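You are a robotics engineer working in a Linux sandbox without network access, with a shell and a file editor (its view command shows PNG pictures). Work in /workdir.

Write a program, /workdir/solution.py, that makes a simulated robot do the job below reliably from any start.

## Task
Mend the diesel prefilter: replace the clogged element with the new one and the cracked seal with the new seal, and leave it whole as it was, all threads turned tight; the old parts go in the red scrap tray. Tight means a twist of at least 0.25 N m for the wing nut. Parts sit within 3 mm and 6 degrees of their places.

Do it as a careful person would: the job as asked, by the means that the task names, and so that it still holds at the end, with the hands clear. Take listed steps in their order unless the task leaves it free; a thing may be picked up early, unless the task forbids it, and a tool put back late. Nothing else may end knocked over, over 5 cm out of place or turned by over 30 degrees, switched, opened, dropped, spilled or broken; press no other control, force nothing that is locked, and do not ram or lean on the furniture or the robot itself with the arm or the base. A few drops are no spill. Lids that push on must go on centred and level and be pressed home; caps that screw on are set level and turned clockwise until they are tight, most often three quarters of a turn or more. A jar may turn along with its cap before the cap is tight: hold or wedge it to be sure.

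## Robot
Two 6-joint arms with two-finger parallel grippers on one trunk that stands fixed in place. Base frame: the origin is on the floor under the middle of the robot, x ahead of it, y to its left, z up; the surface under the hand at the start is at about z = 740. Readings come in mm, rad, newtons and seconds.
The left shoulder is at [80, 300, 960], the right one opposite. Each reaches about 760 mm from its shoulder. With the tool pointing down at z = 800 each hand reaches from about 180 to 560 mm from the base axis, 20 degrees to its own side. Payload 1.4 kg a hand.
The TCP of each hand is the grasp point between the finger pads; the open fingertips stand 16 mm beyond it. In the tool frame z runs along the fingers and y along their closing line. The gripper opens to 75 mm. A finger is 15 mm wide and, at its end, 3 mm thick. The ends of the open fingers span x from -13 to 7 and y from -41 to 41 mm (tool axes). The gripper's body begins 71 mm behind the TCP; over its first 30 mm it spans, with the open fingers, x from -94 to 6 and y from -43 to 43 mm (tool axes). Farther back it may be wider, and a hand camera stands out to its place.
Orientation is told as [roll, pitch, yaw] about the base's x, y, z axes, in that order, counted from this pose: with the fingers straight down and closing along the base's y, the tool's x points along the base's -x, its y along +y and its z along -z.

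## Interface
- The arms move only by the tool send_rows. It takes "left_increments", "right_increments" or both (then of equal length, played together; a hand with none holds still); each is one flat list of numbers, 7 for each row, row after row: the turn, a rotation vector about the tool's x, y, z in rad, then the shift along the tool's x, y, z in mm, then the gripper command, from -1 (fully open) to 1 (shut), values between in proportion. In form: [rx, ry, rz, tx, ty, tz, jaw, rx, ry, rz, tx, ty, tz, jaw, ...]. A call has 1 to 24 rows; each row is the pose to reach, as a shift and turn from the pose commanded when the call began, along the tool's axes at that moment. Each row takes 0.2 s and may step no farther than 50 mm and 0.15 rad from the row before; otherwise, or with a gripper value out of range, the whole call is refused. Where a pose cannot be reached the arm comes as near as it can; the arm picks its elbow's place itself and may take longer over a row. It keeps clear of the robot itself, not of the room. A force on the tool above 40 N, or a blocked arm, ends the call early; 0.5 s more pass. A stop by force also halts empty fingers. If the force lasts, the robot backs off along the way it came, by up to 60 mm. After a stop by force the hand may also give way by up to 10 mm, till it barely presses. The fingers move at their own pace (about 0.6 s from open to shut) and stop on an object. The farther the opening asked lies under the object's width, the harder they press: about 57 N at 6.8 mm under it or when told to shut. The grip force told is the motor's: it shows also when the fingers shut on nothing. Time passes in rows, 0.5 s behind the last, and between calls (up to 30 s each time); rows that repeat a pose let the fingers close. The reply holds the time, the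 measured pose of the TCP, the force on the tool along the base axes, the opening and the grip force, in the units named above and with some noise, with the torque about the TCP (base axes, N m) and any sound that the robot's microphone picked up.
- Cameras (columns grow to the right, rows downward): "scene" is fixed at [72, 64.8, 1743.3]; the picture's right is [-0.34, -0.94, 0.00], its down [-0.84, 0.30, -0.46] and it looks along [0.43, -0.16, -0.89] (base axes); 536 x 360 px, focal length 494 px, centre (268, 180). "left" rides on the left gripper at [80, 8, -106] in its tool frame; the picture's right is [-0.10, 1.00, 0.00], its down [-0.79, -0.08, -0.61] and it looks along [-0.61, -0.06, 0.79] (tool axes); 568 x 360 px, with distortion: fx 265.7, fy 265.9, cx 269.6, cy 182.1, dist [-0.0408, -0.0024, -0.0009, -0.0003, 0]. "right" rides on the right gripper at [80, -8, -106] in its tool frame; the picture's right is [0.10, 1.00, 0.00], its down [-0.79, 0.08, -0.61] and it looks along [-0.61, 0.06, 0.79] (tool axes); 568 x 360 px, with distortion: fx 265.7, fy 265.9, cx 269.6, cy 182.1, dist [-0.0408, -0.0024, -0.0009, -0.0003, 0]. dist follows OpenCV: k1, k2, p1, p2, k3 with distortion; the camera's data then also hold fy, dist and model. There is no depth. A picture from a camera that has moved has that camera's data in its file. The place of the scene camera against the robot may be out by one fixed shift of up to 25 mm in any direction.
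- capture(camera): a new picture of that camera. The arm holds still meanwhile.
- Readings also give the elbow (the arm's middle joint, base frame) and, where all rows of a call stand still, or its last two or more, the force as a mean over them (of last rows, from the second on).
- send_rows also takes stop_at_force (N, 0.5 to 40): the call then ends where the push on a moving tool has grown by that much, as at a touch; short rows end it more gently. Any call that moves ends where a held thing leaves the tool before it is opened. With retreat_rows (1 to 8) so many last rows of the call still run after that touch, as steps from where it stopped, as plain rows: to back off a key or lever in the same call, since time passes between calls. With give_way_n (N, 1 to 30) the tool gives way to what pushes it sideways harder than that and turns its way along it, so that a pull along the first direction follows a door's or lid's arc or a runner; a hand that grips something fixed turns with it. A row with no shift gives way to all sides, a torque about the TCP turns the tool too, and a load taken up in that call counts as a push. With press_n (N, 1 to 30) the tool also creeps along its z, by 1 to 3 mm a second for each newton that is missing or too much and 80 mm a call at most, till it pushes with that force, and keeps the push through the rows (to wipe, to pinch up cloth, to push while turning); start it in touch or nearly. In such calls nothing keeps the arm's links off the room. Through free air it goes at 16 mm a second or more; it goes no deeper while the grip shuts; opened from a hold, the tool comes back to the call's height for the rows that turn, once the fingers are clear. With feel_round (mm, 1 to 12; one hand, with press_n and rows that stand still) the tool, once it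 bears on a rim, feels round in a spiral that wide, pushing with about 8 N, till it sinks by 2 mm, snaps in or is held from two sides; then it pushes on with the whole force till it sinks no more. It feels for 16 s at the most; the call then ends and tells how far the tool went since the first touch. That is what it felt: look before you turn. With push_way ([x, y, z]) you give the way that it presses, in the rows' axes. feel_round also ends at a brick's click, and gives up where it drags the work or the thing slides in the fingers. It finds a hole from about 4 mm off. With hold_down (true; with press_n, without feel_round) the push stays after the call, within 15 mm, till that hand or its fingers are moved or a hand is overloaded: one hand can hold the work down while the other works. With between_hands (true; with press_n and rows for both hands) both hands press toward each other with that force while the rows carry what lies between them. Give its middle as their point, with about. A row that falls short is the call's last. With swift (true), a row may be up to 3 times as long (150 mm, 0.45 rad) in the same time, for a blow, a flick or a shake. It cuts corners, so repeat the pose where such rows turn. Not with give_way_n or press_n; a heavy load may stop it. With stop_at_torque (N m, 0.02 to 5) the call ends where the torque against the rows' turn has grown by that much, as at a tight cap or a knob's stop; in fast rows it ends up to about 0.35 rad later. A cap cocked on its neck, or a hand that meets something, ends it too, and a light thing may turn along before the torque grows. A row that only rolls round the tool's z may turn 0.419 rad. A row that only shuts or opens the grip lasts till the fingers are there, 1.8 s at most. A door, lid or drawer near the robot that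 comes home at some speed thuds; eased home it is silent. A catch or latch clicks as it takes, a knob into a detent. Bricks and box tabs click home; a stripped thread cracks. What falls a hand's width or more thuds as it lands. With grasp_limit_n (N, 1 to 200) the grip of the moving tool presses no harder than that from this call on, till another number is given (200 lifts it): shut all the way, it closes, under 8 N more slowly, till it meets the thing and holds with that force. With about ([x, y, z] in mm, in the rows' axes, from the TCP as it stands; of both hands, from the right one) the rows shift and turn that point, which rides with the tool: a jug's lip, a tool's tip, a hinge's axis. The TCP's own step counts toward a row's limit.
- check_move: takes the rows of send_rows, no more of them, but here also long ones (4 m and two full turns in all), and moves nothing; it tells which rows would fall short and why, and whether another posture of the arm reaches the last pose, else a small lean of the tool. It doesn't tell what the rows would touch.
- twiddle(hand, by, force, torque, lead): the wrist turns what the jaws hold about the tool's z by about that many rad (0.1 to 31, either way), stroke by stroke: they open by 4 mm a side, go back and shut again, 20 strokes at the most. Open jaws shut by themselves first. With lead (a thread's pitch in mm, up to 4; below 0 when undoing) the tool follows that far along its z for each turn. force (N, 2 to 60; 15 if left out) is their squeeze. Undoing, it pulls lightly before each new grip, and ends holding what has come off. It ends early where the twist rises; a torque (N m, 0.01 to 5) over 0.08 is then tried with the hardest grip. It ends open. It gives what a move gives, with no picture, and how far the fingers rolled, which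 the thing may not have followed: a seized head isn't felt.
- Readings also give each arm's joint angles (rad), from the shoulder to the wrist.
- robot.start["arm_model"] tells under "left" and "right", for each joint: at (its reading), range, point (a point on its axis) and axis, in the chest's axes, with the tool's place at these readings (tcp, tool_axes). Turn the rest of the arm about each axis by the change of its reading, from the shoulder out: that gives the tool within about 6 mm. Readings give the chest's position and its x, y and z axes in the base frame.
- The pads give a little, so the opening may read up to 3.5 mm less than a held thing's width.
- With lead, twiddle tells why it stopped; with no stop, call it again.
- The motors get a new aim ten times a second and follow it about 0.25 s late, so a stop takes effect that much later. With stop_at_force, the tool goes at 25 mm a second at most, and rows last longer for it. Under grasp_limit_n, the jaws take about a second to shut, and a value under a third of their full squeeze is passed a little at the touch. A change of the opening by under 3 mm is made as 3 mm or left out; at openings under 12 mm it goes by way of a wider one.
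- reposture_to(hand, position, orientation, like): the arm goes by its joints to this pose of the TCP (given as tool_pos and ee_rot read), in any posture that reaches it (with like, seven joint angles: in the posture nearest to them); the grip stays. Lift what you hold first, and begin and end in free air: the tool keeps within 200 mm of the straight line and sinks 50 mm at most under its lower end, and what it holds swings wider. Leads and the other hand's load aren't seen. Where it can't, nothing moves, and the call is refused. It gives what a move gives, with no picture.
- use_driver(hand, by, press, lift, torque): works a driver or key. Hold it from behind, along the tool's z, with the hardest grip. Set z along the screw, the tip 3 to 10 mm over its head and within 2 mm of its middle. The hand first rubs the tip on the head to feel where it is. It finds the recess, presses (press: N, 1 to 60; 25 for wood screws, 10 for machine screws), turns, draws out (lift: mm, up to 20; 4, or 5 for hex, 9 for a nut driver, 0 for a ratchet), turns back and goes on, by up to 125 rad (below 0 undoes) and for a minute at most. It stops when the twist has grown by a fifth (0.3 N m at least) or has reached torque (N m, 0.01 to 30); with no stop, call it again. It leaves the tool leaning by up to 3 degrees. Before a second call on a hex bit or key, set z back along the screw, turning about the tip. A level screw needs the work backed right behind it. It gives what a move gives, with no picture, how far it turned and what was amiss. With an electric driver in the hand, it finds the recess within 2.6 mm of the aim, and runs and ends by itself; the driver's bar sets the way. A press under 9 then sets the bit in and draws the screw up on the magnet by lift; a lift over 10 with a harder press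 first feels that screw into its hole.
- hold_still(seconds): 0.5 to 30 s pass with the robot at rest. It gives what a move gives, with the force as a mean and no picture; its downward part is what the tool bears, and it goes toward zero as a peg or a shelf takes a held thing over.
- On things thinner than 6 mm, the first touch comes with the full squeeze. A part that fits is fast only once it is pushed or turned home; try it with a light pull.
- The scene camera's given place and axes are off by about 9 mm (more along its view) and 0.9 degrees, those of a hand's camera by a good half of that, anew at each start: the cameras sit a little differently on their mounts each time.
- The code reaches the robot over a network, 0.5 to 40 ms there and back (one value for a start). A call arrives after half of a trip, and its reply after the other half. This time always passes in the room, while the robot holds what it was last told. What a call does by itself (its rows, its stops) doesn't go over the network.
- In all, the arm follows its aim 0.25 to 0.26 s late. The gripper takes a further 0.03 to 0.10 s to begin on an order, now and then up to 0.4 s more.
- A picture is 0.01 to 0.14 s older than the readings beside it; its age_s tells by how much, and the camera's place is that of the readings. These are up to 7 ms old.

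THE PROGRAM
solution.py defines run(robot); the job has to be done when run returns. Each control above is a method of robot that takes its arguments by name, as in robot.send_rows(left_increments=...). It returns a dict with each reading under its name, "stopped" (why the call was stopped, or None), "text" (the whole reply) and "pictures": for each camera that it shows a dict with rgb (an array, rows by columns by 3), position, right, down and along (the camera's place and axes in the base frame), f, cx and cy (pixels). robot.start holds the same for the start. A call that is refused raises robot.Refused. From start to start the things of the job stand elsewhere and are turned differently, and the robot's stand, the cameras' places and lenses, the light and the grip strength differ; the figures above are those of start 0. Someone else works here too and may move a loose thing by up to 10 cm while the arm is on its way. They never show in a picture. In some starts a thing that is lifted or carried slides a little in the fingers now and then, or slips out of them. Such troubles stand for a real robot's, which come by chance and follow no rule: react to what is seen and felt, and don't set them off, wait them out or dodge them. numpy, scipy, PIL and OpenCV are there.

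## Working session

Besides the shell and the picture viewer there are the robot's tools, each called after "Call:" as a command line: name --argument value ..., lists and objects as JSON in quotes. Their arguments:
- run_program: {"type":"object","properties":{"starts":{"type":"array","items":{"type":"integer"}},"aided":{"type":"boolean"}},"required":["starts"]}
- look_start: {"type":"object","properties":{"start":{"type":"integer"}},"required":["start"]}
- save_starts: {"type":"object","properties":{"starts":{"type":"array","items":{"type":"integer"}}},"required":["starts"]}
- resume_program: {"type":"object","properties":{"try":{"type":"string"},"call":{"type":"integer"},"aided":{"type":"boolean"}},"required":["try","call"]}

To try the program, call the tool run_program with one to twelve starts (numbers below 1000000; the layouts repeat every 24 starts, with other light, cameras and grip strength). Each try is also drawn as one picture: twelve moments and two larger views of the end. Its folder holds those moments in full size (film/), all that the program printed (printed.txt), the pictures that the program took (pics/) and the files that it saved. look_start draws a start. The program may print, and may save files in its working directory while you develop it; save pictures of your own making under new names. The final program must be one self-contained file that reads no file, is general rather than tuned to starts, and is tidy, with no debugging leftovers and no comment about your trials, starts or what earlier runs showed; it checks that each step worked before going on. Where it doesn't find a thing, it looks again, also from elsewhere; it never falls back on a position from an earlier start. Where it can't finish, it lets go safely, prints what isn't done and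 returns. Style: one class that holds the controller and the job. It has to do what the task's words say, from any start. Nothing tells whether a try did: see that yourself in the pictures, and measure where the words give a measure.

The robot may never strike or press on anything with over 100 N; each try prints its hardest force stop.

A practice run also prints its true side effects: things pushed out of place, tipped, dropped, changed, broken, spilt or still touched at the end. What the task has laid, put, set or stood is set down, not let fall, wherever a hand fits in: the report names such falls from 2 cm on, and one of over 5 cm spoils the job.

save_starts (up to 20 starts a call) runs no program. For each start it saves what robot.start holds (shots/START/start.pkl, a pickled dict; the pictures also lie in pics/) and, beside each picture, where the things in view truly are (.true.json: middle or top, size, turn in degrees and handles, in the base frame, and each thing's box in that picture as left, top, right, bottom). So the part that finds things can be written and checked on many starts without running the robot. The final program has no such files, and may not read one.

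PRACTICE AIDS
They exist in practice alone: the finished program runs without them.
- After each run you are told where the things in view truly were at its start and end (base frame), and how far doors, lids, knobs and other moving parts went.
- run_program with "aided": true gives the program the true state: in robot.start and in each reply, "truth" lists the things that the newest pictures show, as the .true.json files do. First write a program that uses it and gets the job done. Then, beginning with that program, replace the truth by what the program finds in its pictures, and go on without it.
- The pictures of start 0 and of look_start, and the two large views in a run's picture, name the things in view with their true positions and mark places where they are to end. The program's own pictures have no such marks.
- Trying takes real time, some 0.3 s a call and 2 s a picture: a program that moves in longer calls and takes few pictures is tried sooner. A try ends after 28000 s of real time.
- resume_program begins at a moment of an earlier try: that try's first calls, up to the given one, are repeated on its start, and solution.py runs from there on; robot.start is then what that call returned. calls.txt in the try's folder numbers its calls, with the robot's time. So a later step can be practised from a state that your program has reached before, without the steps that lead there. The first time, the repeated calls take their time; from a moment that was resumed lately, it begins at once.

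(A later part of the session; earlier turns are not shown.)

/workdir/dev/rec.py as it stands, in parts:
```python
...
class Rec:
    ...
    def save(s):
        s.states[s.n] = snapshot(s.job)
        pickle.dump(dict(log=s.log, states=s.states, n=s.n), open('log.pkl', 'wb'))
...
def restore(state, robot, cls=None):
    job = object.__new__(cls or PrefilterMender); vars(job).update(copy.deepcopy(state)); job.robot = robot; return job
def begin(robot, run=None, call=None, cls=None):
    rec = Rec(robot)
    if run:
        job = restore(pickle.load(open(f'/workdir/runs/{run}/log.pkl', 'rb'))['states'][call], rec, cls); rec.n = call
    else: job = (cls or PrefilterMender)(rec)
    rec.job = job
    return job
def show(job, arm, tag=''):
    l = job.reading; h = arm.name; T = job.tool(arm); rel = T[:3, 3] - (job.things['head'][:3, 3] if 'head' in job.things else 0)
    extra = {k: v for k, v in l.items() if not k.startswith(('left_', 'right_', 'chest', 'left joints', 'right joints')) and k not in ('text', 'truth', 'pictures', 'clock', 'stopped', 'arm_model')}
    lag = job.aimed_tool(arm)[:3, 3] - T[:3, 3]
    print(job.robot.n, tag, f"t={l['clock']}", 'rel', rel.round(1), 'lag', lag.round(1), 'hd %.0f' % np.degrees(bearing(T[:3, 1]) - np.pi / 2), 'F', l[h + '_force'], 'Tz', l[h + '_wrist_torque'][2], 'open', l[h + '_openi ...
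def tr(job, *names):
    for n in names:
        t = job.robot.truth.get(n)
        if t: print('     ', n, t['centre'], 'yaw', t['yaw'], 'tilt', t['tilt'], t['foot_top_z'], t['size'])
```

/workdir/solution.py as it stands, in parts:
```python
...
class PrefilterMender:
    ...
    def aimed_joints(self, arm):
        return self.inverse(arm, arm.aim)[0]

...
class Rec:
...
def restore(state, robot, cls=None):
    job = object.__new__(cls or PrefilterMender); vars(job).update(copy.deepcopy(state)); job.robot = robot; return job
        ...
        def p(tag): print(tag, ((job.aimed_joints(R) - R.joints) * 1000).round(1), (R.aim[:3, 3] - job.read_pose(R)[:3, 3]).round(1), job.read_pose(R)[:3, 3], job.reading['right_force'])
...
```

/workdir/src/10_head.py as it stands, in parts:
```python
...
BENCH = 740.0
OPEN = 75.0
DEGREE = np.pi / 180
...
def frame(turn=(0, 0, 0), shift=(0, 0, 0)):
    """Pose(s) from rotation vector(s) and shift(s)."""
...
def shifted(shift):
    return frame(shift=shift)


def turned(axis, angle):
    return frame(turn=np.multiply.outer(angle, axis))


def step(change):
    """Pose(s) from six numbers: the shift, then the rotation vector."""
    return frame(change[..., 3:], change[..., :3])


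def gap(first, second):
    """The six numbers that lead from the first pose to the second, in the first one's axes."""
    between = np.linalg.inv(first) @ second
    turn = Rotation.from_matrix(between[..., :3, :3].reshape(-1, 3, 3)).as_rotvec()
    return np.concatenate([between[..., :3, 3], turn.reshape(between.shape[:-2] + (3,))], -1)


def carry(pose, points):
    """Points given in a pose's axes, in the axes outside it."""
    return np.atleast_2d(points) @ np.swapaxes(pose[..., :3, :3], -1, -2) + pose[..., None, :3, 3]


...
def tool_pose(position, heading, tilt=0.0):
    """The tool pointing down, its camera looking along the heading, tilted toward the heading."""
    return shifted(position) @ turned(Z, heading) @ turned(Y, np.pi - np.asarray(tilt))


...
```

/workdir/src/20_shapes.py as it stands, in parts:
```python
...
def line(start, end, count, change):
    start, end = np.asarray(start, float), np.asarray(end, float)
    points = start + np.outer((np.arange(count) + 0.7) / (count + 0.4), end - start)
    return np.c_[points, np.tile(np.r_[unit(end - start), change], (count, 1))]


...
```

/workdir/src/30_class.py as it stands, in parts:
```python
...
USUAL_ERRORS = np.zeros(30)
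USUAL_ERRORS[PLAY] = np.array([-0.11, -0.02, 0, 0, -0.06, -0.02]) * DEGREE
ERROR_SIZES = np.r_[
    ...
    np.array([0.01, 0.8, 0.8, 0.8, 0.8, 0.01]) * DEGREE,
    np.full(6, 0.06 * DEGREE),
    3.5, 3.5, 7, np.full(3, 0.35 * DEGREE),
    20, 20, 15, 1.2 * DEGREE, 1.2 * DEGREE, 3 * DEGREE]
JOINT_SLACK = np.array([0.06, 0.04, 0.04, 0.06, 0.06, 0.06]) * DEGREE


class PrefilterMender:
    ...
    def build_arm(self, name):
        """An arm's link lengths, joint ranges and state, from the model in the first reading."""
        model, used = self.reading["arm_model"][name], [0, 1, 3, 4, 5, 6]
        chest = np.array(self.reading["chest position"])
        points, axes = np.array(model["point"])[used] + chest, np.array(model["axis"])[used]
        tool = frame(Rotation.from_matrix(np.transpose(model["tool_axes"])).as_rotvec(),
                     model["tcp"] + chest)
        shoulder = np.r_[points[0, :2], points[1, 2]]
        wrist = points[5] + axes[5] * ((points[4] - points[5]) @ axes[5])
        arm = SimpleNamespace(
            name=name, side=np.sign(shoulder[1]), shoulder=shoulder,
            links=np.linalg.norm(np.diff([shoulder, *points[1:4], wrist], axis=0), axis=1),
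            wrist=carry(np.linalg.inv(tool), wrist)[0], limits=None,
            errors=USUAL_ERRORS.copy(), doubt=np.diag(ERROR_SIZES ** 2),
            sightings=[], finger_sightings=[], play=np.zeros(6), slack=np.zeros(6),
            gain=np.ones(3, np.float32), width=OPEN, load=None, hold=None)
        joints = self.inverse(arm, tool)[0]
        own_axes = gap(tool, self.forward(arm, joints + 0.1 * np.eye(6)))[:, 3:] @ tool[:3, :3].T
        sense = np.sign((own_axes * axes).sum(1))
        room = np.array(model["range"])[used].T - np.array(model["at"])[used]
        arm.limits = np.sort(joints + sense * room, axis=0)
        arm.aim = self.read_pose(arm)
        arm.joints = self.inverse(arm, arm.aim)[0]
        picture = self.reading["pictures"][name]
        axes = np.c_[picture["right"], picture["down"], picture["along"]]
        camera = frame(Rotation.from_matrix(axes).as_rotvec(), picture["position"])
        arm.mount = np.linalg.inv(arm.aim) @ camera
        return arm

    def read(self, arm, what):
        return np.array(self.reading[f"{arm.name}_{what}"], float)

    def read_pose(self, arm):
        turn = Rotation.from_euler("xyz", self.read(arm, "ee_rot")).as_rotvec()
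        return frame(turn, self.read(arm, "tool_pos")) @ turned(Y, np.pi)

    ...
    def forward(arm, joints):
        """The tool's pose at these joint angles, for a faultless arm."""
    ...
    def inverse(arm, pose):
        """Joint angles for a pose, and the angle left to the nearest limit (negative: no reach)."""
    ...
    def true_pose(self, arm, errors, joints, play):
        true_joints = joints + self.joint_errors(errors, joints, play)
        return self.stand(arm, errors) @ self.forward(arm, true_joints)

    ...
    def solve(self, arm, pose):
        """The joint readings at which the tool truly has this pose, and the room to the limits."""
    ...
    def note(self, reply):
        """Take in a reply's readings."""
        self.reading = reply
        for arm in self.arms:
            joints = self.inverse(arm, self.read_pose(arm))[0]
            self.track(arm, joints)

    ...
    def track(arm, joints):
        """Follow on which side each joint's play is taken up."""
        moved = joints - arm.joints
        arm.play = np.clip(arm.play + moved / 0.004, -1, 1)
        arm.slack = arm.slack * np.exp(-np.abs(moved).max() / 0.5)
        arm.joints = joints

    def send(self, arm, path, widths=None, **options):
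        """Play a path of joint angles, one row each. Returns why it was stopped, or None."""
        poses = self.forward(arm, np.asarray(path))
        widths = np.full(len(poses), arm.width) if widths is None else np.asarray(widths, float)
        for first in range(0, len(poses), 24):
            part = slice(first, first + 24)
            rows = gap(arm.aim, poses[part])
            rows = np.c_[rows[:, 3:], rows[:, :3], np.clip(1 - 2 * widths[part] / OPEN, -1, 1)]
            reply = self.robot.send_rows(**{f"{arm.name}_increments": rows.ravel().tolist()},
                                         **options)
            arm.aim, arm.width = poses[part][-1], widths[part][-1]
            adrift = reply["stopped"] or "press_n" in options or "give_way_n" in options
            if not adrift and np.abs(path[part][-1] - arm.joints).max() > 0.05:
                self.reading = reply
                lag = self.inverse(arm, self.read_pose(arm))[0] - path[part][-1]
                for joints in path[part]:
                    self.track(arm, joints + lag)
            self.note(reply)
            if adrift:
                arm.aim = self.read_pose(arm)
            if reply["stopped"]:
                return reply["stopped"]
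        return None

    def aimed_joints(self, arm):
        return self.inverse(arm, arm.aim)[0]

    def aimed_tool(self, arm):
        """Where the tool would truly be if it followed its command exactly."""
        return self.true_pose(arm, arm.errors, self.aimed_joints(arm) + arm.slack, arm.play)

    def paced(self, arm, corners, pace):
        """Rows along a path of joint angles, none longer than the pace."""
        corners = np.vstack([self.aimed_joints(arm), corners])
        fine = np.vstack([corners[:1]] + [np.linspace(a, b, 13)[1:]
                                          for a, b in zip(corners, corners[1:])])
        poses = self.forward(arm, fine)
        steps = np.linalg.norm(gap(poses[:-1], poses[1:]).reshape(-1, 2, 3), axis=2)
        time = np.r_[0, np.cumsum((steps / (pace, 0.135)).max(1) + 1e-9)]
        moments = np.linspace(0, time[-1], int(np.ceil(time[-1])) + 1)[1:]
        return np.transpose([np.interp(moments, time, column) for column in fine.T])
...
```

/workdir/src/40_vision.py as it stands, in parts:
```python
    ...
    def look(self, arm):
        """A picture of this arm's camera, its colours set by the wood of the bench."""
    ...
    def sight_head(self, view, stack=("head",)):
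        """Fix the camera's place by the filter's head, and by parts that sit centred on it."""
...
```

View /tmp/m.png

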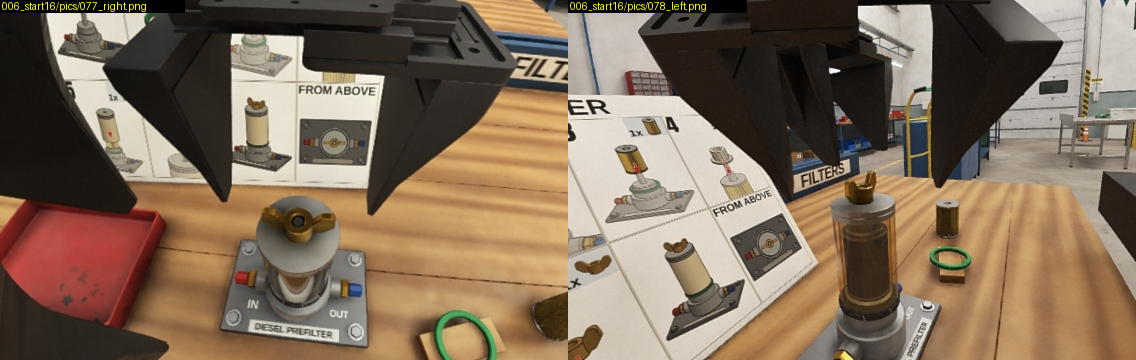

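```bash
cd /workdir && cat > /tmp/a.py <<'E'
import sys,pickle; sys.path.insert(0,'/workdir')
from solution import *
D=pickle.load(open('runs/006_start16/log.pkl','rb'))
for a in (0,1):
  prev=None
  for n in sorted(D['states'])[1:55]:
    j=restore(D['states'][n],None); R=j.arms[a]
    if D['log'][n][0]=='send_rows' and R.name+'_increments' in D['log'][n][1]:
        print(R.name,n,len(D['log'][n][1][R.name+'_increments'])//7,((j.aimed_joints(R)-R.joints)*1000).round(1),R.play.round(0), j.reading[R.name+'_force'])
E
python3 /tmp/a.py
```

```text
right 1 2 [ 0.3 -6.7 -4.7  6.4 -0.   0.3] [-0. -1. -1.  1.  0. -0.] [-1.9, 0.6, -2.1]
right 2 6 [ -5.9 -11.9   8.5   3.1  -6.8 -11.3] [ 1. -1.  1.  1. -1. -1.] [5.4, 2.5, 4.4]
right 3 1 [ -6.6 -10.6   6.2   3.2  -7.  -10.9] [ 1. -1.  1.  1. -1. -1.] [1.4, 0.3, -0.2]
right 9 8 [-8.3  6.3  2.4 -8.  -8.9 -5.7] [-1.  1.  1. -1. -0. -1.] [3.6, -4.1, 4.3]
right 11 9 [ 5.6  2.4 -7.7  2.2  6.8  5.1] [ 1.  1. -1. -1.  1.  1.] [-0.2, -1.2, -0.1]
right 12 1 [ 7.1  0.7 -5.5 -0.5  9.3  6.6] [ 1.  1. -1. -0.  0.  1.] [0.3, -1.4, 0.3]
right 14 3 [ 4.2 -8.7  3.7  1.6 -2.4  3. ] [-1. -1.  1. -1. -1.  1.] [3.8, 2.6, 3.2]
right 15 1 [ 3.5 -9.8  4.6 -0.1 -3.9  2.6] [-1. -1.  1. -1. -1.  1.] [1.0, 0.8, 1.4]
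right 17 8 [-3.4  5.7 -9.8  7.1 -4.4 -5.4] [-1.  1. -1.  1. -1. -1.] [-7.6, -2.3, -4.5]
right 18 1 [-1.2  6.5 -9.3  7.3 -5.1 -4.8] [-1.  1. -1.  1. -1. -1.] [-3.1, -1.5, -1.2]
right 20 6 [ 6.8  5.6 -5.8  5.6  8.7 -2.6] [ 1.  1. -1.  1.  1. -1.] [-1.2, -1.1, 1.9]
right 21 1 [ 3.6  6.  -5.3  4.8 10.7 -2.8] [ 1.  1. -1.  1.  1. -1.] [-1.1, -1.5, 0.2]
right 23 12 [-5.3  2.2 -0.4 -6.1 -1.4 -0.1] [-1.  1. -1. -1. -1.  1.] [4.7, 2.0, 0.7]
right 24 1 [-5.   1.6 -0.6 -5.4 -1.1  2.2] [-1.  1. -1. -1. -1.  0.] [-1.3, 0.2, -0.1]
right 26 8 [  5.3 -10.    7.7  -1.    4.2   3.2] [ 1. -1.  1. -1.  1.  1.] [7.1, 5.4, 2.4]
right 27 1 [ 2.  -7.2  2.3  1.1  2.8  2.8] [ 1. -1.  1. -1.  1.  1.] [1.1, 1.2, 0.6]
right 29 6 [-4.3  5.2 -6.1  6.3 -8.   4. ] [-1.  1. -1.  1. -1.  1.] [-5.8, -1.8, -1.9]
right 30 1 [-3.7  5.5 -5.8  5.8 -8.   2.6] [-1.  1. -1.  1. -1.  1.] [-1.2, -0.9, -0.4]
right 32 19 [ -5.6  -3.9  -5.7  16.6 -10.3  -8.9] [-1.  0. -1.  1. -1. -1.] [1.1, -0.2, 0.8]
left 5 2 [  0.5 -10.7  -2.3   7.    0.    0.5] [-0. -1. -1.  1. -0.  0.] [4.3, 0.8, -0.4]
left 6 6 [-1.9 -1.5 -0.3  6.1  7.9  6.8] [-1. -1.  1.  1.  1.  1.] [-1.8, 3.0, -4.0]
left 7 1 [-2.1 -1.7 -0.   5.3  5.7  5.6] [-1. -1.  1.  1.  1.  1.] [0.5, 0.0, 0.0]
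left 10 9 [-5.5  1.3  6.7 -9.  -7.  -8.4] [ 1. -1.  1. -1. -1. -1.] [3.2, 0.1, 1.5]
left 33 15 [ -2.3  13.5 -10.5  -1.3  -6.7  -6.2] [-1.  1. -1. -1. -1. -1.] [-6.4, 7.8, -5.1]
left 34 1 [-2.1 13.6 -9.8 -2.1 -6.6 -6.1] [-1.  1. -1. -1. -1. -1.] [-2.5, 1.6, -0.9]
left 36 3 [-7.  -5.5 12.8 -6.4 -8.7  1.4] [-1. -1.  1. -1. -1. -1.] [4.7, -5.1, 0.4]
left 37 1 [-6.6 -6.2 13.  -7.8 -8.8  0.4] [-1. -1.  1. -1. -1. -1.] [2.6, -2.0, 0.1]
left 39 8 [ -4.9  14.9 -23.3  18.1  -2.4  -5.5] [-1.  1. -1.  1. -1. -1.] [-3.3, 6.5, -3.3]
left 40 1 [ -1.1  16.  -24.3  19.   -0.7  -6.4] [-1.  1. -1.  1. -1. -1.] [-0.6, 2.3, 0.2]
left 42 6 [-1.3  5.7 -3.   1.5 -0.1 -6.8] [ 1.  1. -1.  1.  1. -1.] [1.7, -1.7, 2.1]
left 43 1 [-0.6  5.8 -3.3  1.8  1.7 -8.4] [ 1.  1. -1.  1.  1. -1.] [0.2, -0.7, 1.4]
left 45 12 [ -1.9   8.8 -15.6   6.5  -2.4   7.1] [-1.  1. -1. -1. -1.  1.] [8.3, -9.1, 3.5]
left 46 1 [ -2.4   7.9 -15.3   5.    0.    8.7] [-1.  1. -1. -1. -1.  1.] [1.1, -0.7, -0.2]
left 48 8 [ 3.  -4.7  3.9 -0.3  7.1  4.2] [ 1. -1. -1.  1.  1.  1.] [7.9, -6.9, 2.8]
left 49 1 [ 3.1 -6.8  6.1 -2.3  6.1  3.8] [ 1. -0. -1.  1.  1.  1.] [1.7, 0.0, 0.8]
left 51 6 [-4.3  3.5 -1.3  2.8 -5.5  2.5] [-1. -1.  1. -1. -1.  1.] [2.3, -3.6, 0.8]
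left 52 1 [-3.3  3.7  3.  -2.8 -4.   0.2] [-1. -1. -0.  0. -1.  1.] [4.4, -6.2, 2.6]
left 54 24 [-1.1 -2.   0.7 -2.2  3.   3.3] [ 1. -1.  1. -1.  1.  1.] [6.3, 2.4, 3.4]
```

```bash
cd /workdir && python3 - <<'E'
s=open('src/30_class.py').read()
a=s.index("    def send(self"); 
s=s[:a]+'''    def send(self, arm, path, widths=None, **options):
        """Play a path of joint angles, one row each. Returns why it was stopped, or None.

        Each joint's aim runs ahead by as much as friction makes the joint trail it.
        """
        path = np.atleast_2d(path)
        widths = np.broadcast_to(arm.width if widths is None else widths, len(path))
        ahead, aims = np.zeros(6), []
        for before, joints in zip(np.vstack([arm.goal, path]), path):
            ahead = np.clip(ahead + (joints - before) / 0.003, -1, 1)
            aims.append(joints + LAG * ahead)
        poses = self.forward(arm, np.array(aims))
        if np.allclose(path, arm.goal, atol=1e-7):
            poses[:] = arm.aim
        for first in range(0, len(poses), 24):
            part = slice(first, first + 24)
            rows = gap(arm.aim, poses[part])
            rows = np.c_[rows[:, 3:], rows[:, :3], np.clip(1 - 2 * widths[part] / OPEN, -1, 1)]
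            self.reading = self.robot.send_rows(
                **{f"{arm.name}_increments": rows.round(7).ravel().tolist()}, **options)
            arm.aim, arm.goal, arm.width = poses[part][-1], path[part][-1], widths[part][-1]
            stopped = self.reading["stopped"]
            if stopped or "press_n" in options or "give_way_n" in options:
                self.take_over(arm, self.reading)
            else:
                if np.abs(path[part] - arm.joints).max() > 0.05:
                    miss = self.inverse(arm, self.read_pose(arm))[0] - arm.goal
                    for joints in path[part]:
                        self.track(arm, joints + miss)
                self.note(self.reading)
            if stopped:
                return stopped
        return None

    def take_over(self, arm, reply):
        """Go on from where a call that steers by itself has left the arm."""
        self.note(reply)
        arm.aim, arm.goal = self.read_pose(arm), arm.joints

    def goal_tool(self, arm):
        """Where the tool would truly be if it followed its path exactly."""
        return self.true_pose(arm, arm.errors, arm.goal + arm.slack, arm.play)

    def paced(self, arm, corners, pace):
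        """Rows along a path of joint angles, none longer than the pace."""
        corners = np.vstack([arm.goal, corners])
        fine = np.vstack([corners[:1]] + [np.linspace(a, b, 13)[1:]
                                          for a, b in zip(corners, corners[1:])])
        poses = self.forward(arm, fine)
        steps = np.linalg.norm(gap(poses[:-1], poses[1:]).reshape(-1, 2, 3), axis=2)
        time = np.r_[0, np.cumsum((steps / (pace, 0.115)).max(1) + 1e-9)]
        moments = np.linspace(0, time[-1], int(np.ceil(time[-1])) + 1)[1:]
        return np.transpose([np.interp(moments, time, column) for column in fine.T])

    def glide(self, arm, goal, pace=20.0, rest=0, **options):
        """Move the tool in a straight line."""
        start = self.goal_tool(arm)
        poses = start @ step(np.outer(np.linspace(0, 1, 9)[1:], gap(start, goal)))
        path = self.paced(arm, self.solve(arm, poses)[0], pace)
        return self.send(arm, np.vstack([path] + [path[-1:]] * rest), **options)

    def settle(self, arm, goal, tolerance, point=(0, 0, 0), tries=6):
        """Nudge the free arm until a point on the tool stands over its goal.

        The last millimetres are made with the wrist, whose friction counts least.
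        """
        for attempt in range(tries + 1):
            tool = self.tool(arm)
            miss = (carry(goal, point) - carry(tool, point))[0]
            near = np.linalg.norm(miss) < 3 and np.linalg.norm(gap(tool, goal)[3:]) < 0.02
            if near and np.hypot(*miss[:2]) < tolerance:
                return True
            if attempt == tries:
                return False
            joints = self.solve(arm, goal)[0]
            if near:
                bends = 0.01 * np.eye(6)[3:5]
                bent = self.true_pose(arm, arm.errors, arm.joints + arm.slack + bends, arm.play)
                ways = carry(bent, point)[:, 0] - carry(tool, point)
                joints = arm.joints + np.linalg.solve(ways[:, :2].T, miss[:2]) @ bends
            arm.goal = arm.joints
            self.send(arm, self.paced(arm, joints, 20))

    def jaws(self, arm, width, rows=2, **options):
        """Open or shut the fingers where the hand stands. Returns the opening reached."""
        self.send(arm, np.tile(arm.goal, (rows, 1)), width, **options)
        return float(self.read(arm, "opening"))
'''
s=s.replace("        arm.joints = self.inverse(arm, arm.aim)[0]\n","        arm.joints = arm.goal = self.inverse(arm, arm.aim)[0]\n")
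s=s.replace("0.06, 0.06, 0.06]) * DEGREE\n","0.06, 0.06, 0.06]) * DEGREE\nLAG = np.array([3.5, 6, 6, 5, 5.5, 5]) * 1e-3\n")
s=s.replace("np.array([-0.11, -0.02, 0, 0, -0.06, -0.02])","np.array([-0.18, -0.02, 0, 0, -0.09, -0.03])").replace("    np.full(6, 0.06 * DEGREE),\n","    np.array([0.1, 0.05, 0.05, 0.05, 0.08, 0.08]) * DEGREE,\n")
open('src/30_class.py','w').write(s)
s=open('dev/rec.py').read()
s=s.replace("job.aimed_tool(arm)","job.goal_tool(arm)").replace("job.robot = robot; return job","job.robot = robot\n    for a in job.arms:\n        if not hasattr(a, 'goal'): a.goal = a.joints\n    return job")
open('dev/rec.py','w').write(s)
E
cat > dev/e5.py <<'E'
def run(robot):
    job = begin(robot, '006_start16', 54)
    try:
        R, L = job.arms; H = job.things['head'][:3, 3]
        job.send(L, job.paced(L, job.solve(L, tool_pose(H + [-50, 105, 215], -1.0, 0.6))[0], 40))
        T = job.things['head'] @ tool_pose([0, 0, 205], 0, 0)
        job.send(R, job.paced(R, job.solve(R, [shifted([-50, -50, 20]) @ T, T])[0], 40))
        for hd, z in ((0, 200), (.5, 210), (.5, 195), (1, 215), (1, 195), (-1.57, 215), (-1.57, 195), (1.57, 215), (1.57, 195)):
            T = job.things['head'] @ tool_pose([0, 0, z], hd, 0)
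            if job.solve(R, T)[1] < .03: print('no room', hd); continue
            job.glide(R, T); show(job, R, 'glide'); n = job.robot.n; ok = job.settle(R, T, .5); show(job, R, f'settle {ok} {job.robot.n - n}')
        print(job.sight_head(job.look(R), ('head', 'bowl'))); show(job, R); job.settle(R, T, .5); show(job, R)
        job.look(L)
        T = job.things['head'] @ tool_pose([0, 0, 170], 1.57, 0)
        job.glide(R, T, 10); show(job, R); job.settle(R, T, .5); show(job, R); job.look(R); job.look(L)
    finally: job.robot.save()
E
dev/mk x1.py e5.py
```

```text
(no output)
```

Call:
resume_program --try "006_start16" --call 54 --aided true

```text
start 16: the program crashed; ended at 94 s after 26 calls; force stops 0; side effects: none; picture: runs/008_start16/film.png
truly, at the start (base frame, mm): new seal middle [362.0, -267.0, 755.0], turned -73.0 degrees; new element middle [391.0, -376.0, 770.0], turned 51.0 degrees; element collar middle [400.0, -100.0, 872.0], turned -90.0 degrees; filter bowl middle [400.0, -100.0, 842.0], turned -90.0 degrees; wing nut middle [400.0, -100.0, 899.0], turned -90.0 degrees; clogged element middle [400.0, -100.0, 833.0], turned -90.0 degrees; cracked seal middle [400.0, -100.0, 793.0], turned -90.0 degrees; scrap top [400.0, 170.0, 744.0], turned -90.0 degrees; seal rest middle [362.0, -267.0, 746.0], turned -73.0 degrees; red scrap tray middle [400.0, 170.0, 755.0], turned -90.0 degrees; leaflet middle [626.0, 26.0, 873.0], turned -86.0 degrees
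truly, at the end (base frame, mm): new seal middle [362.0, -267.0, 755.0], turned -73.0 degrees; new element middle [391.0, -376.0, 770.0], turned 51.0 degrees; filter bowl middle [400.0, -100.0, 842.0], turned -90.0 degrees; wing nut middle [400.0, -100.0, 899.0], turned -90.0 degrees; clogged element middle [400.0, -100.0, 833.0], turned -90.0 degrees; cracked seal middle [400.0, -100.0, 793.0], turned -90.0 degrees; red scrap tray middle [400.0, 170.0, 755.0], turned -90.0 degrees; seal rest middle [362.0, -267.0, 746.0], turned -73.0 degrees; leaflet middle [626.0, 26.0, 873.0], turned -86.0 degrees
0] Tz 0.11 open 75.0 0.1  
60 settle True 3 t=73.2 rel [ -0.1   0.3 197.6] lag [ 0.2 -0.8  1.8] hd -1 F [2.4, 1.9, 1.1] Tz 0.01 open 75.0 0.1  
61 glide t=74.9 rel [  1.    0.8 208.9] lag [-0.7 -1.   1. ] hd 27 F [-9.9, -5.4, -4.3] Tz -0.07 open 75.0 0.0  
64 settle True 3 t=77.3 rel [ -0.5  -0.1 211.9] lag [ 0.3  0.4 -1.1] hd 27 F [-5.4, -3.2, -3.4] Tz 0.05 open 75.0 0.1  
65 glide t=78.0 rel [ -1.1  -0.5 192.7] lag [0.8 0.7 2.2] hd 27 F [4.9, 2.3, 0.9] Tz -0.02 open 75.0 0.1  
66 settle True 1 t=78.8 rel [ -0.2  -0.  192.2] lag [ 0.3 -0.1  0.3] hd 27 F [-0.4, -1.5, -0.3] Tz -0.01 open 75.0 0.1  
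67 glide t=80.3 rel [  3.5  -1.4 213.5] lag [-3.1  1.   1.3] hd 55 F [-0.9, -1.4, -0.7] Tz -0.14 open 75.0 0.2  
73 settle False 6 t=84.7 rel [  2.5  -1.9 212.7] lag [-2.5  1.9  2.3] hd 55 F [-0.1, -1.4, -1.9] Tz -0.2 open 74.9 0.1  
74 glide t=85.5 rel [  1.4  -2.3 194.7] lag [-1.5  2.3  0.3] hd 55 F [-2.0, -2.1, -1.5] Tz -0.01 open 75.0 0.0  
78 settle True 4 t=88.4 rel [  0.1  -0.3 195.7] lag [ 0.1  0.  -0.7] hd 55 F [-2.3, -2.2, -1.5] Tz -0.02 open 75.0 0.1  
79 glide t=93.5 rel [-41.4 -31.9 212.8] lag [41.1 32.2  2.3] hd -83 F [-2.2, -6.8, 2.2] Tz 1.16 open 75.0 0.0  
Traceback (most recent call last):
  File "solution.py", line 818, in run
    job.glide(R, T); show(job, R, 'glide'); n = job.robot.n; ok = job.settle(R, T, .5); show(job, R, f'settle {ok} {job.robot.n - n}')
                                                                  ~~~~~~~~~~^^^^^^^^^^
  File "solution.py", line 442, in settle
    self.send(arm, self.paced(arm, joints, 20))
    ~~~~~~~~~^^^^^^^^^^^^^^^^^^^^^^^^^^^^^^^^^^
  File "solution.py", line 379, in send
    self.reading = self.robot.send_rows(
                   ~~~~~~~~~~~~~~~~~~~~^
  File "solution.py", line 752, in f
    o = getattr(s.r, name)(**k); s.n += 1; s.log.append((name, k, o)); s.take(o); return o
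Refused: row 1 steps farther than a row can; nothing moved
```

```bash
cd /workdir && ls runs/008_start16/film; python3 dev/mont.py $(ls runs/008_start16/film/* | tail -2) -c 2 -s 0.6
```

```text
00_59s.png
01_65s.png
02_65s.png
03_70s.png
04_76s.png
05_76s.png
06_81s.png
07_81s.png
08_86s.png
09_94s.png
10_94s.png
11_94s.png
```

View /tmp/m.png

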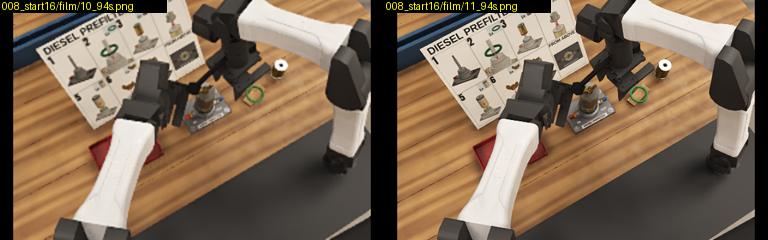

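```bash
cd /workdir && sed -i 's/near = np.linalg.norm(miss) < 3 and np.linalg.norm(gap(tool, goal)\[3:\]) < 0.02/near = np.linalg.norm(miss) < 4.5 and np.linalg.norm(gap(tool, goal)[3:]) < 0.025/' src/30_class.py && cat >> dev/x1.py <<'E'
def go(job, arm, *poses, pace=40): 
    q, room = job.solve(arm, np.array(poses)); assert room.min() > 0.0, room
    return job.send(arm, job.paced(arm, q, pace))
def sweep(job, arm, by, rise=0, **k):
    H = job.things['head']; T = job.goal_tool(arm); f = np.linspace(0, 1, int(abs(by) / .1) + 2)[1:]
    P = H @ frame(np.outer(f * by, Z), np.outer(f * rise, Z)) @ np.linalg.inv(H) @ T
    q, room = job.solve(arm, P); assert room.min() > 0, room
    return job.send(arm, q, **k)
E
cat > dev/e6.py <<'E'
def run(robot):
    job = begin(robot, '006_start16', 54)
    try:
        R, L = job.arms; HP = job.things['head']; H = HP[:3, 3]
        go(job, L, tool_pose(H + [-70, 190, 190], -1.2, 0.75))
        T = HP @ tool_pose([0, 0, 205], 0, 0.15)
        go(job, R, shifted([-50, -50, 20]) @ T, T); job.jaws(R, OPEN, 1)
        print(job.sight_head(job.look(R), ('head', 'bowl'))); job.settle(R, T, .7); show(job, R)
        hd = 0; az = .5
        for i in range(8):
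            T = HP @ tool_pose([0, 0, 168], hd, .15)
            job.glide(R, T, 10); job.settle(R, T, .8); show(job, R, 'at')
            job.jaws(R, 0, 2, grasp_limit_n=30); show(job, R, 'shut')
            if i == 0: job.look(R); job.look(L)
            sweep(job, R, az + 1.57 - hd); show(job, R, 'turned'); T = job.goal_tool(R)
            job.glide(R, shifted(Z * 12) @ T); show(job, R, 'pull'); job.look(R); job.look(L); tr(job, 'wing nut', 'filter bowl')
            if job.tool(R)[2, 3] > T[2, 3] + 8: break
            job.glide(R, T); job.jaws(R, 62); sweep(job, R, -np.pi); hd = az - 1.57
    finally: job.robot.save()
E
dev/mk x1.py e6.py
```

```text
(no output)
```

Call:
resume_program --try "006_start16" --call 54 --aided true

```text
start 16: the program ran to its end; ended at 244 s after 104 calls; force stops 0; side effects: none; picture: runs/009_start16/film.png
truly, at the start (base frame, mm): new seal middle [362.0, -267.0, 755.0], turned -73.0 degrees; new element middle [391.0, -376.0, 770.0], turned 51.0 degrees; element collar middle [400.0, -100.0, 872.0], turned -90.0 degrees; filter bowl middle [400.0, -100.0, 842.0], turned -90.0 degrees; wing nut middle [400.0, -100.0, 899.0], turned -90.0 degrees; clogged element middle [400.0, -100.0, 833.0], turned -90.0 degrees; cracked seal middle [400.0, -100.0, 793.0], turned -90.0 degrees; scrap top [400.0, 170.0, 744.0], turned -90.0 degrees; seal rest middle [362.0, -267.0, 746.0], turned -73.0 degrees; red scrap tray middle [400.0, 170.0, 755.0], turned -90.0 degrees; leaflet middle [626.0, 26.0, 873.0], turned -86.0 degrees
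truly, at the end (base frame, mm): new seal middle [362.0, -267.0, 755.0], turned -73.0 degrees; new element middle [391.0, -376.0, 770.0], turned 51.0 degrees; element collar middle [400.0, -100.0, 872.0], turned -90.0 degrees; filter bowl middle [400.0, -100.0, 842.0], turned -90.0 degrees; wing nut middle [400.0, -100.0, 904.0], turned -153.0 degrees; clogged element middle [400.0, -100.0, 833.0], turned -90.0 degrees; cracked seal middle [400.0, -100.0, 793.0], turned -90.0 degrees; red scrap tray middle [400.0, 170.0, 755.0], turned -90.0 degrees; seal rest middle [362.0, -267.0, 746.0], turned -73.0 degrees; leaflet middle [626.0, 26.0, 873.0], turned -86.0 degrees
2] hd -63 F [-7.7, -3.5, -1.5] Tz 0.0 open 61.8 0.0  
113 shut t=161.5 rel [  0.    0.  168.6] lag [ 0.1 -0.3 -0.4] hd -63 F [0.3, -0.1, 0.7] Tz 0.02 open 44.8 28.2  
115 turned t=169.1 rel [ -0.7   0.7 169.2] lag [ 1.6 -2.2 -1. ] hd -243 F [-0.9, -0.3, 0.3] Tz -0.07 open 44.8 27.9  
116 pull t=169.8 rel [ -1.2  -0.5 170.1] lag [ 1.6 -0.2 10.3] hd -243 F [-6.4, -3.3, -10.6] Tz -0.05 open 44.8 28.1  
      wing nut [400.0, -100.0, 902.0] yaw 27.0 tilt 0 [891.0, 914.0] [46.0, 19.0, 23.0]
      filter bowl [400.0, -100.0, 842.0] yaw -90.0 tilt 0 [796.0, 888.0] [56.0, 56.0, 92.0]
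124 at t=181.8 rel [ -0.4   0.  167.7] lag [ 0.6 -0.5 -0.1] hd -63 F [-3.3, -2.4, -0.6] Tz -0.03 open 61.8 0.1  
125 shut t=183.5 rel [ -0.1   0.2 168.2] lag [ 0.3 -0.6 -0.7] hd -63 F [0.3, 0.2, -0.1] Tz -0.03 open 44.8 28.2  
127 turned t=191.0 rel [ -0.2   0.1 169.3] lag [ 1.  -1.2 -1.8] hd -243 F [3.5, 2.6, 2.3] Tz -0.08 open 44.8 27.7  
128 pull t=191.7 rel [ -1.2  -0.7 170.2] lag [ 1.9 -0.3  9.3] hd -243 F [-3.4, -3.2, -11.9] Tz -0.03 open 44.8 27.8  
      wing nut [400.0, -100.0, 903.0] yaw -153.0 tilt 0 [891.0, 915.0] [46.0, 19.0, 23.0]
      filter bowl [400.0, -100.0, 842.0] yaw -90.0 tilt 0 [796.0, 888.0] [56.0, 56.0, 92.0]
136 at t=203.3 rel [  0.4  -0.1 169.7] lag [-0.1 -0.6 -0.8] hd -63 F [1.2, 1.1, 0.5] Tz -0.02 open 61.8 0.0  
137 shut t=205.1 rel [  0.4  -0.9 169.7] lag [-0.3  0.5 -0.8] hd -63 F [-1.8, -0.7, 0.0] Tz -0.03 open 44.8 27.9  
139 turned t=212.5 rel [ -0.4   0.6 170.6] lag [ 1.3 -1.9 -1.7] hd -243 F [1.7, 1.8, 2.1] Tz -0.04 open 44.8 28.5  
140 pull t=213.3 rel [ -1.1  -0.4 171.8] lag [ 1.6 -0.1  9.2] hd -243 F [1.0, -0.1, -8.2] Tz -0.04 open 44.8 28.4  
      wing nut [400.0, -100.0, 904.0] yaw 26.0 tilt 0 [892.0, 915.0] [46.0, 19.0, 23.0]
      filter bowl [400.0, -100.0, 842.0] yaw -90.0 tilt 0 [796.0, 888.0] [56.0, 56.0, 92.0]
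148 at t=225.0 rel [ -0.5   0.2 169.6] lag [ 1.2 -1.7 -0.7] hd -63 F [7.0, 2.7, 1.1] Tz 0.07 open 61.8 0.0  
149 shut t=226.8 rel [  0.1  -0.2 169.4] lag [ 0.1 -0.4 -0.5] hd -63 F [-1.0, -0.6, 0.4] Tz 0.01 open 45.0 27.4  
151 turned t=234.2 rel [ -0.3   0.6 170.5] lag [ 0.9 -1.4 -1.5] hd -243 F [10.1, 4.7, 1.0] Tz -0.14 open 45.0 27.6  
152 pull t=235.0 rel [ -1.2  -0.7 171.5] lag [1.1 1.2 9.5] hd -243 F [-7.3, -4.5, -11.7] Tz -0.08 open 44.8 27.0  
      wing nut [400.0, -100.0, 904.0] yaw -153.0 tilt 0 [893.0, 916.0] [46.0, 19.0, 23.0]
      filter bowl [400.0, -100.0, 842.0] yaw -90.0 tilt 0 [796.0, 888.0] [56.0, 56.0, 92.0]
```

```bash
cd /workdir && head -14 runs/009_start16/printed.txt; ls runs/009_start16/pics/*.png | head -5; python3 dev/mont.py $(ls runs/009_start16/pics/*.png | sed -n '2,3p') $(ls runs/009_start16/pics/*.png | tail -2) -c 2 -r
```

```text
True
61  t=73.6 rel [  0.1   0.3 203.8] lag [-0.2 -0.1  1. ] hd -1 F [0.8, -0.1, 1.1] Tz 0.02 open 75.0 0.0  
64 at t=76.5 rel [  0.1   0.1 166.4] lag [-0.1  0.  -0.9] hd -1 F [6.0, 1.6, 1.1] Tz 0.13 open 75.0 0.0  
65 shut t=78.7 rel [ -0.   -0.1 165.9] lag [-0.2  0.5 -0.4] hd -2 F [0.0, -0.2, 0.0] Tz -0.02 open 44.8 25.6  
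68 turned t=83.5 rel [ -0.4   0.  166.2] lag [ 0.7 -1.1 -0.7] hd -243 F [0.5, 0.9, 1.4] Tz -0.13 open 44.8 24.7  
69 pull t=84.3 rel [ -1.   -0.6 167.1] lag [ 1.1 -0.3 10.4] hd -243 F [-8.1, -5.2, -8.4] Tz 0.02 open 44.8 25.1  
      wing nut [400.0, -100.0, 900.0] yaw 28.0 tilt 0 [888.0, 911.0] [46.0, 19.0, 23.0]
      filter bowl [400.0, -100.0, 842.0] yaw -90.0 tilt 0 [796.0, 888.0] [56.0, 56.0, 92.0]
77 at t=95.8 rel [ -0.4  -0.5 168.5] lag [ 0.8 -0.2  0.5] hd -63 F [-0.3, 0.1, -0.4] Tz -0.01 open 61.8 0.1  
78 shut t=97.5 rel [ -0.2  -0.5 168.6] lag [ 0.6 -0.2  0.4] hd -63 F [-5.5, -3.0, 0.8] Tz 0.03 open 44.8 26.9  
80 turned t=105.1 rel [ -0.6   1.  169.7] lag [ 1.  -1.7 -0.6] hd -244 F [6.1, 5.0, 1.2] Tz -0.05 open 44.8 27.5  
81 pull t=105.9 rel [ -0.4   0.4 170.9] lag [ 0.3 -0.1 10.3] hd -244 F [5.3, 3.7, -5.3] Tz -0.13 open 44.8 26.8  
      wing nut [400.0, -100.0, 900.0] yaw -152.0 tilt 0 [889.0, 912.0] [46.0, 19.0, 23.0]
      filter bowl [400.0, -100.0, 842.0] yaw -90.0 tilt 0 [796.0, 888.0] [56.0, 56.0, 92.0]
runs/009_start16/pics/071_right.png
runs/009_start16/pics/080_right.png
runs/009_start16/pics/081_left.png
runs/009_start16/pics/085_right.png
runs/009_start16/pics/086_left.png
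```

View /tmp/m.png

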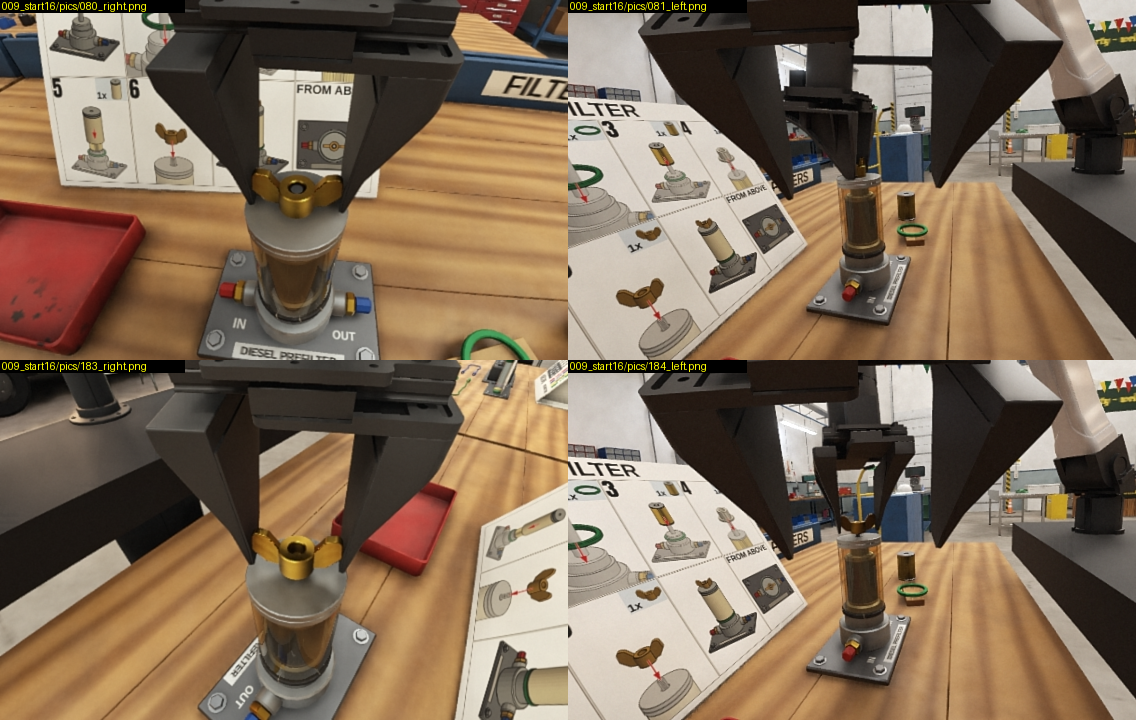

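```bash
cd /workdir && cat > dev/e6.py <<'E'
def run(robot):
    job = begin(robot, '009_start16', 158)
    try:
        R, L = job.arms; HP = job.things['head']; H = HP[:3, 3]
        az = .5; hd = az - 1.57
        for i in range(16):
            T = HP @ tool_pose([0, 0, 172 + .625 * i], hd, .15)
            job.glide(R, T, 10)
            job.jaws(R, 0, 2, grasp_limit_n=30)
            sweep(job, R, az + 1.57 - hd, 3); show(job, R, 'turned'); T = job.goal_tool(R)
            job.glide(R, shifted(Z * 12) @ T); show(job, R, 'pull'); job.look(L); tr(job, 'wing nut')
            if job.tool(R)[2, 3] > T[2, 3] + 8: break
            job.glide(R, T); job.jaws(R, 62); sweep(job, R, -np.pi); hd = az - 1.57
        job.look(R)
    finally: job.robot.save()
E
dev/mk x1.py e6.py
```

```text
(no output)
```

Call:
resume_program --try "009_start16" --call 158 --aided true

```text
start 16: the program ran to its end; ended at 338 s after 47 calls; force stops 0; side effects: pf nut is still touched; picture: runs/010_start16/film.png
truly, at the start (base frame, mm): new seal middle [362.0, -267.0, 755.0], turned -73.0 degrees; new element middle [391.0, -376.0, 770.0], turned 51.0 degrees; element collar middle [400.0, -100.0, 872.0], turned -90.0 degrees; filter bowl middle [400.0, -100.0, 842.0], turned -90.0 degrees; wing nut middle [400.0, -100.0, 899.0], turned -90.0 degrees; clogged element middle [400.0, -100.0, 833.0], turned -90.0 degrees; cracked seal middle [400.0, -100.0, 793.0], turned -90.0 degrees; scrap top [400.0, 170.0, 744.0], turned -90.0 degrees; seal rest middle [362.0, -267.0, 746.0], turned -73.0 degrees; red scrap tray middle [400.0, 170.0, 755.0], turned -90.0 degrees; leaflet middle [626.0, 26.0, 873.0], turned -86.0 degrees
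truly, at the end (base frame, mm): new seal middle [362.0, -267.0, 755.0], turned -73.0 degrees; new element middle [391.0, -376.0, 770.0], turned 51.0 degrees; element collar middle [400.0, -100.0, 872.0], turned -90.0 degrees; filter bowl middle [400.0, -100.0, 842.0], turned -90.0 degrees; wing nut middle [401.0, -100.0, 925.0], turned 26.0 degrees; clogged element middle [400.0, -100.0, 833.0], turned -90.0 degrees; cracked seal middle [400.0, -100.0, 793.0], turned -90.0 degrees; scrap top [400.0, 170.0, 744.0], turned -90.0 degrees; red scrap tray middle [400.0, 170.0, 755.0], turned -90.0 degrees; seal rest middle [362.0, -267.0, 746.0], turned -73.0 degrees; leaflet middle [626.0, 26.0, 873.0], turned -86.0 degrees
162 turned t=254.3 rel [ -1.8   1.2 174.9] lag [ 2.6 -2.3  0.2] hd -243 F [-7.2, -4.1, 0.0] Tz -0.15 open 44.8 28.3  
163 pull t=255.0 rel [ -1.5   0.1 175.9] lag [ 1.6 -0.  11.2] hd -243 F [-10.5, -4.5, -7.7] Tz -0.04 open 45.0 28.5  
      wing nut [400.0, -100.0, 905.0] yaw 27.0 tilt 0 [893.0, 916.0] [46.0, 19.0, 23.0]
172 turned t=275.3 rel [ -0.8   0.6 173.3] lag [ 2.1 -2.6  2.4] hd -243 F [0.6, 0.8, -0.3] Tz -0.09 open 44.8 27.8  
173 pull t=276.0 rel [ -1.2  -0.4 174.4] lag [ 2.  -0.9 13.4] hd -243 F [-5.8, -3.0, -10.2] Tz -0.08 open 44.8 28.0  
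      wing nut [400.0, -100.0, 905.0] yaw -154.0 tilt 0 [894.0, 917.0] [46.0, 19.0, 23.0]
182 turned t=296.0 rel [ -0.5   0.4 173.6] lag [ 1.8 -2.4  2.7] hd -243 F [2.6, 2.3, 0.1] Tz -0.09 open 44.8 27.9  
183 pull t=296.8 rel [ -1.   -0.4 174.8] lag [ 2.1 -1.2 13.6] hd -243 F [1.3, 0.3, -9.1] Tz -0.03 open 44.8 27.7  
      wing nut [400.0, -100.0, 906.0] yaw 26.0 tilt 0 [895.0, 918.0] [46.0, 19.0, 23.0]
192 turned t=316.7 rel [ -0.7   0.6 174.5] lag [ 2.  -2.6  2.5] hd -244 F [2.3, 1.6, -0.2] Tz -0.11 open 44.8 28.6  
193 pull t=317.5 rel [ -1.1  -0.5 176. ] lag [ 1.9 -0.8 13. ] hd -243 F [1.8, 1.9, -8.9] Tz 0.0 open 44.8 28.1  
      wing nut [400.0, -100.0, 907.0] yaw -154.0 tilt 0 [895.0, 918.0] [46.0, 19.0, 23.0]
202 turned t=337.4 rel [ -0.8   0.6 176.1] lag [ 2.1 -2.6  1.5] hd -243 F [-1.6, 0.3, -2.4] Tz -0.06 open 45.0 28.1  
203 pull t=338.2 rel [ -0.3   0.7 191. ] lag [ 1.1 -1.9 -1.5] hd -243 F [-3.2, -1.2, -2.4] Tz -0.03 open 45.0 28.2  
      wing nut [401.0, -100.0, 925.0] yaw 26.0 tilt 1 [913.0, 937.0] [46.0, 19.0, 23.0]
```

```bash
cd /workdir
cat >> dev/x1.py <<'E'
def at(job, p, hd, tilt): return tool_pose(np.r_[p[:2], BENCH + p[2]], hd, tilt)
def views(job, arm, p, hd, tag, head=False, opts=((0, .1, 0, 35), (0, .6, 45, 25), (1.2, .3, 25, 40))):
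    for yaw, tilt, back, up in opts:
        T = shifted(np.r_[p[:2], BENCH + p[2]]) @ turned(Z, hd + yaw) @ tool_pose([-back, 0, up], 0, tilt)
        job.glide(arm, T, 35, rest=1); v = job.look(arm); print(job.robot.n, 'view', tag, job.sight_head(v) if head else '')
E
cat > dev/e7.py <<'E'
def run(robot):
    job = begin(robot, '006_start16', 54)
    try:
        R, L = job.arms; HP = job.things['head']; H = HP[:3, 3]; h = H[:2]
        go(job, L, tool_pose(H + [-40, 190, 170], -1.35, 0.7))
        T = HP @ tool_pose([0, 0, 205], 0, 0.2)
        go(job, R, shifted([-50, -50, 20]) @ T, T); job.jaws(R, OPEN, 1)
        print(job.sight_head(job.look(R), ('head', 'bowl')))
        hd = 0; az = .5
        job.width = 60
        job.glide(R, HP @ tool_pose([0, 0, 168], hd, .2), 10); job.jaws(R, 56)
        def rows(hds, z): return job.solve(R, HP @ tool_pose([0, 0, z], np.array(hds), .2))[0]
        for i in range(14):
            z = 168 + .625 * i
            hds = np.r_[[hd] * 3, np.linspace(hd, az + 1.57, 11)[1:], [az + 1.57] * 2, np.linspace(az + 1.57, az - 1.57, 10)[1:]]
            w = [56] + [41] * 13 + [56] * 10
            if i == 13: hds = hds[:14]; w = w[:14]
            job.send(R, rows(hds, z), w, swift=True); show(job, R, 'stroke'); hd = az - 1.57
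            if i in (0, 1, 2, 6, 11, 12, 13): job.look(L); tr(job, 'wing nut')
        job.glide(R, shifted(Z * 35) @ job.goal_tool(R)); show(job, R, 'pull'); job.look(R); tr(job, 'wing nut')
        del job.things['nut']
        go(job, R, at(job, [300, -40, 205], 1.0, .2)); job.glide(R, at(job, [300, -40, 35], 1.0, .2), 35); job.look(R); tr(job, 'wing nut')
        job.glide(R, at(job, [300, -40, 16], 1.0, .2), 6); show(job, R, 'nut down'); job.jaws(R, OPEN); job.glide(R, at(job, [300, -40, 70], 1.0, .2)); views(job, R, [300, -40, 23], 1.0, 'nut'); tr(job, 'wing nut')
        # bowl
        go(job, R, at(job, [300, -60, 220], az, .3), at(job, [*h, 210], az, .3)); job.jaws(R, OPEN, 1); job.sight_head(job.look(R), ('head', 'bowl'))
        job.glide(R, at(job, [*h, 130], az, .3), 15); show(job, R, 'at bowl'); job.jaws(R, 0, grasp_limit_n=25); show(job, R, 'shut'); job.look(R); job.look(L)
        del job.things['bowl']
        for z in (140, 155, 250): job.glide(R, at(job, [*h, z], az, .3), 10); show(job, R, 'bowl up'); job.look(R); job.look(L); tr(job, 'filter bowl', 'element collar')
        go(job, R, at(job, [270, -190, 250], az, .3)); job.glide(R, at(job, [270, -190, 90], az, .3), 35); job.glide(R, at(job, [270, -190, 70], az, .3), 6); show(job, R, 'bowl down')
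        job.jaws(R, OPEN); job.glide(R, at(job, [270, -190, 140], az, .3)); views(job, R, [270, -190, 92], az, 'bowl'); tr(job, 'filter bowl')
        go(job, R, at(job, [300, -150, 220], az, .3), at(job, [*h, 210], az, .3)); views(job, R, [*h, 161], az, 'collar on', True); job.look(L)
        # collar
        job.glide(R, at(job, [*h, 190], az, .3), 25); job.glide(R, at(job, [*h, 143], az, .3), 10); show(job, R, 'at collar'); job.jaws(R, 0, grasp_limit_n=20); show(job, R, 'shut'); job.look(R); job.look(L)
        for z in (153, 168, 215): job.glide(R, at(job, [*h, z], az, .3), 10); show(job, R, 'collar up'); job.look(R); job.look(L); tr(job, 'element collar', 'clogged element')
        go(job, R, at(job, [290, -115, 215], az, .3)); job.glide(R, at(job, [290, -115, 40], az, .3), 35); job.glide(R, at(job, [290, -115, 17], az, .3), 6); show(job, R, 'collar down')
        job.jaws(R, 55); job.glide(R, at(job, [290, -115, 60], az, .3)); job.jaws(R, OPEN); views(job, R, [290, -115, 25], az, 'collar', opts=((0, .1, 0, 35), (0, .6, 45, 25), (-.7, .3, 25, 40))); tr(job, 'element collar')
        go(job, R, at(job, [300, -110, 220], az, .3), at(job, [*h, 210], az, .3)); views(job, R, [*h, 161], az, 'element on', True); job.look(L)
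        # element
        job.glide(R, at(job, [*h, 190], az, .3), 25); job.glide(R, at(job, [*h, 112], az, .3), 10); show(job, R, 'at element'); job.jaws(R, 0, grasp_limit_n=20); show(job, R, 'shut'); job.look(R); job.look(L)
        for z in (122, 137, 160, 230): job.glide(R, at(job, [*h, z], az, .3), 10); show(job, R, 'element up'); job.look(R); job.look(L); tr(job, 'clogged element')
        go(job, R, at(job, [470, -240, 230], 0, .3)); job.glide(R, at(job, [470, -240, 70], 0, .3), 35); job.glide(R, at(job, [470, -240, 45], 0, .3), 6); show(job, R, 'element down')
        job.jaws(R, OPEN); job.glide(R, at(job, [470, -240, 110], 0, .3)); views(job, R, [470, -240, 60], 0, 'old element', opts=((0, .1, 0, 35), (0, .6, 45, 25))); tr(job, 'clogged element')
        go(job, R, at(job, [420, -220, 220], az, .3), at(job, [*h, 210], az, .3)); views(job, R, [*h, 161], az, 'seal on', True, opts=((0, .1, 0, 35), (0, .4, 45, 0), (0, .3, 50, -70), (0, .3, 50, 35), (1.2, -.2, 0, 40))); job.look(L)
    finally: job.robot.save()
E
dev/mk x1.py e7.py
```

```text
(no output)
```

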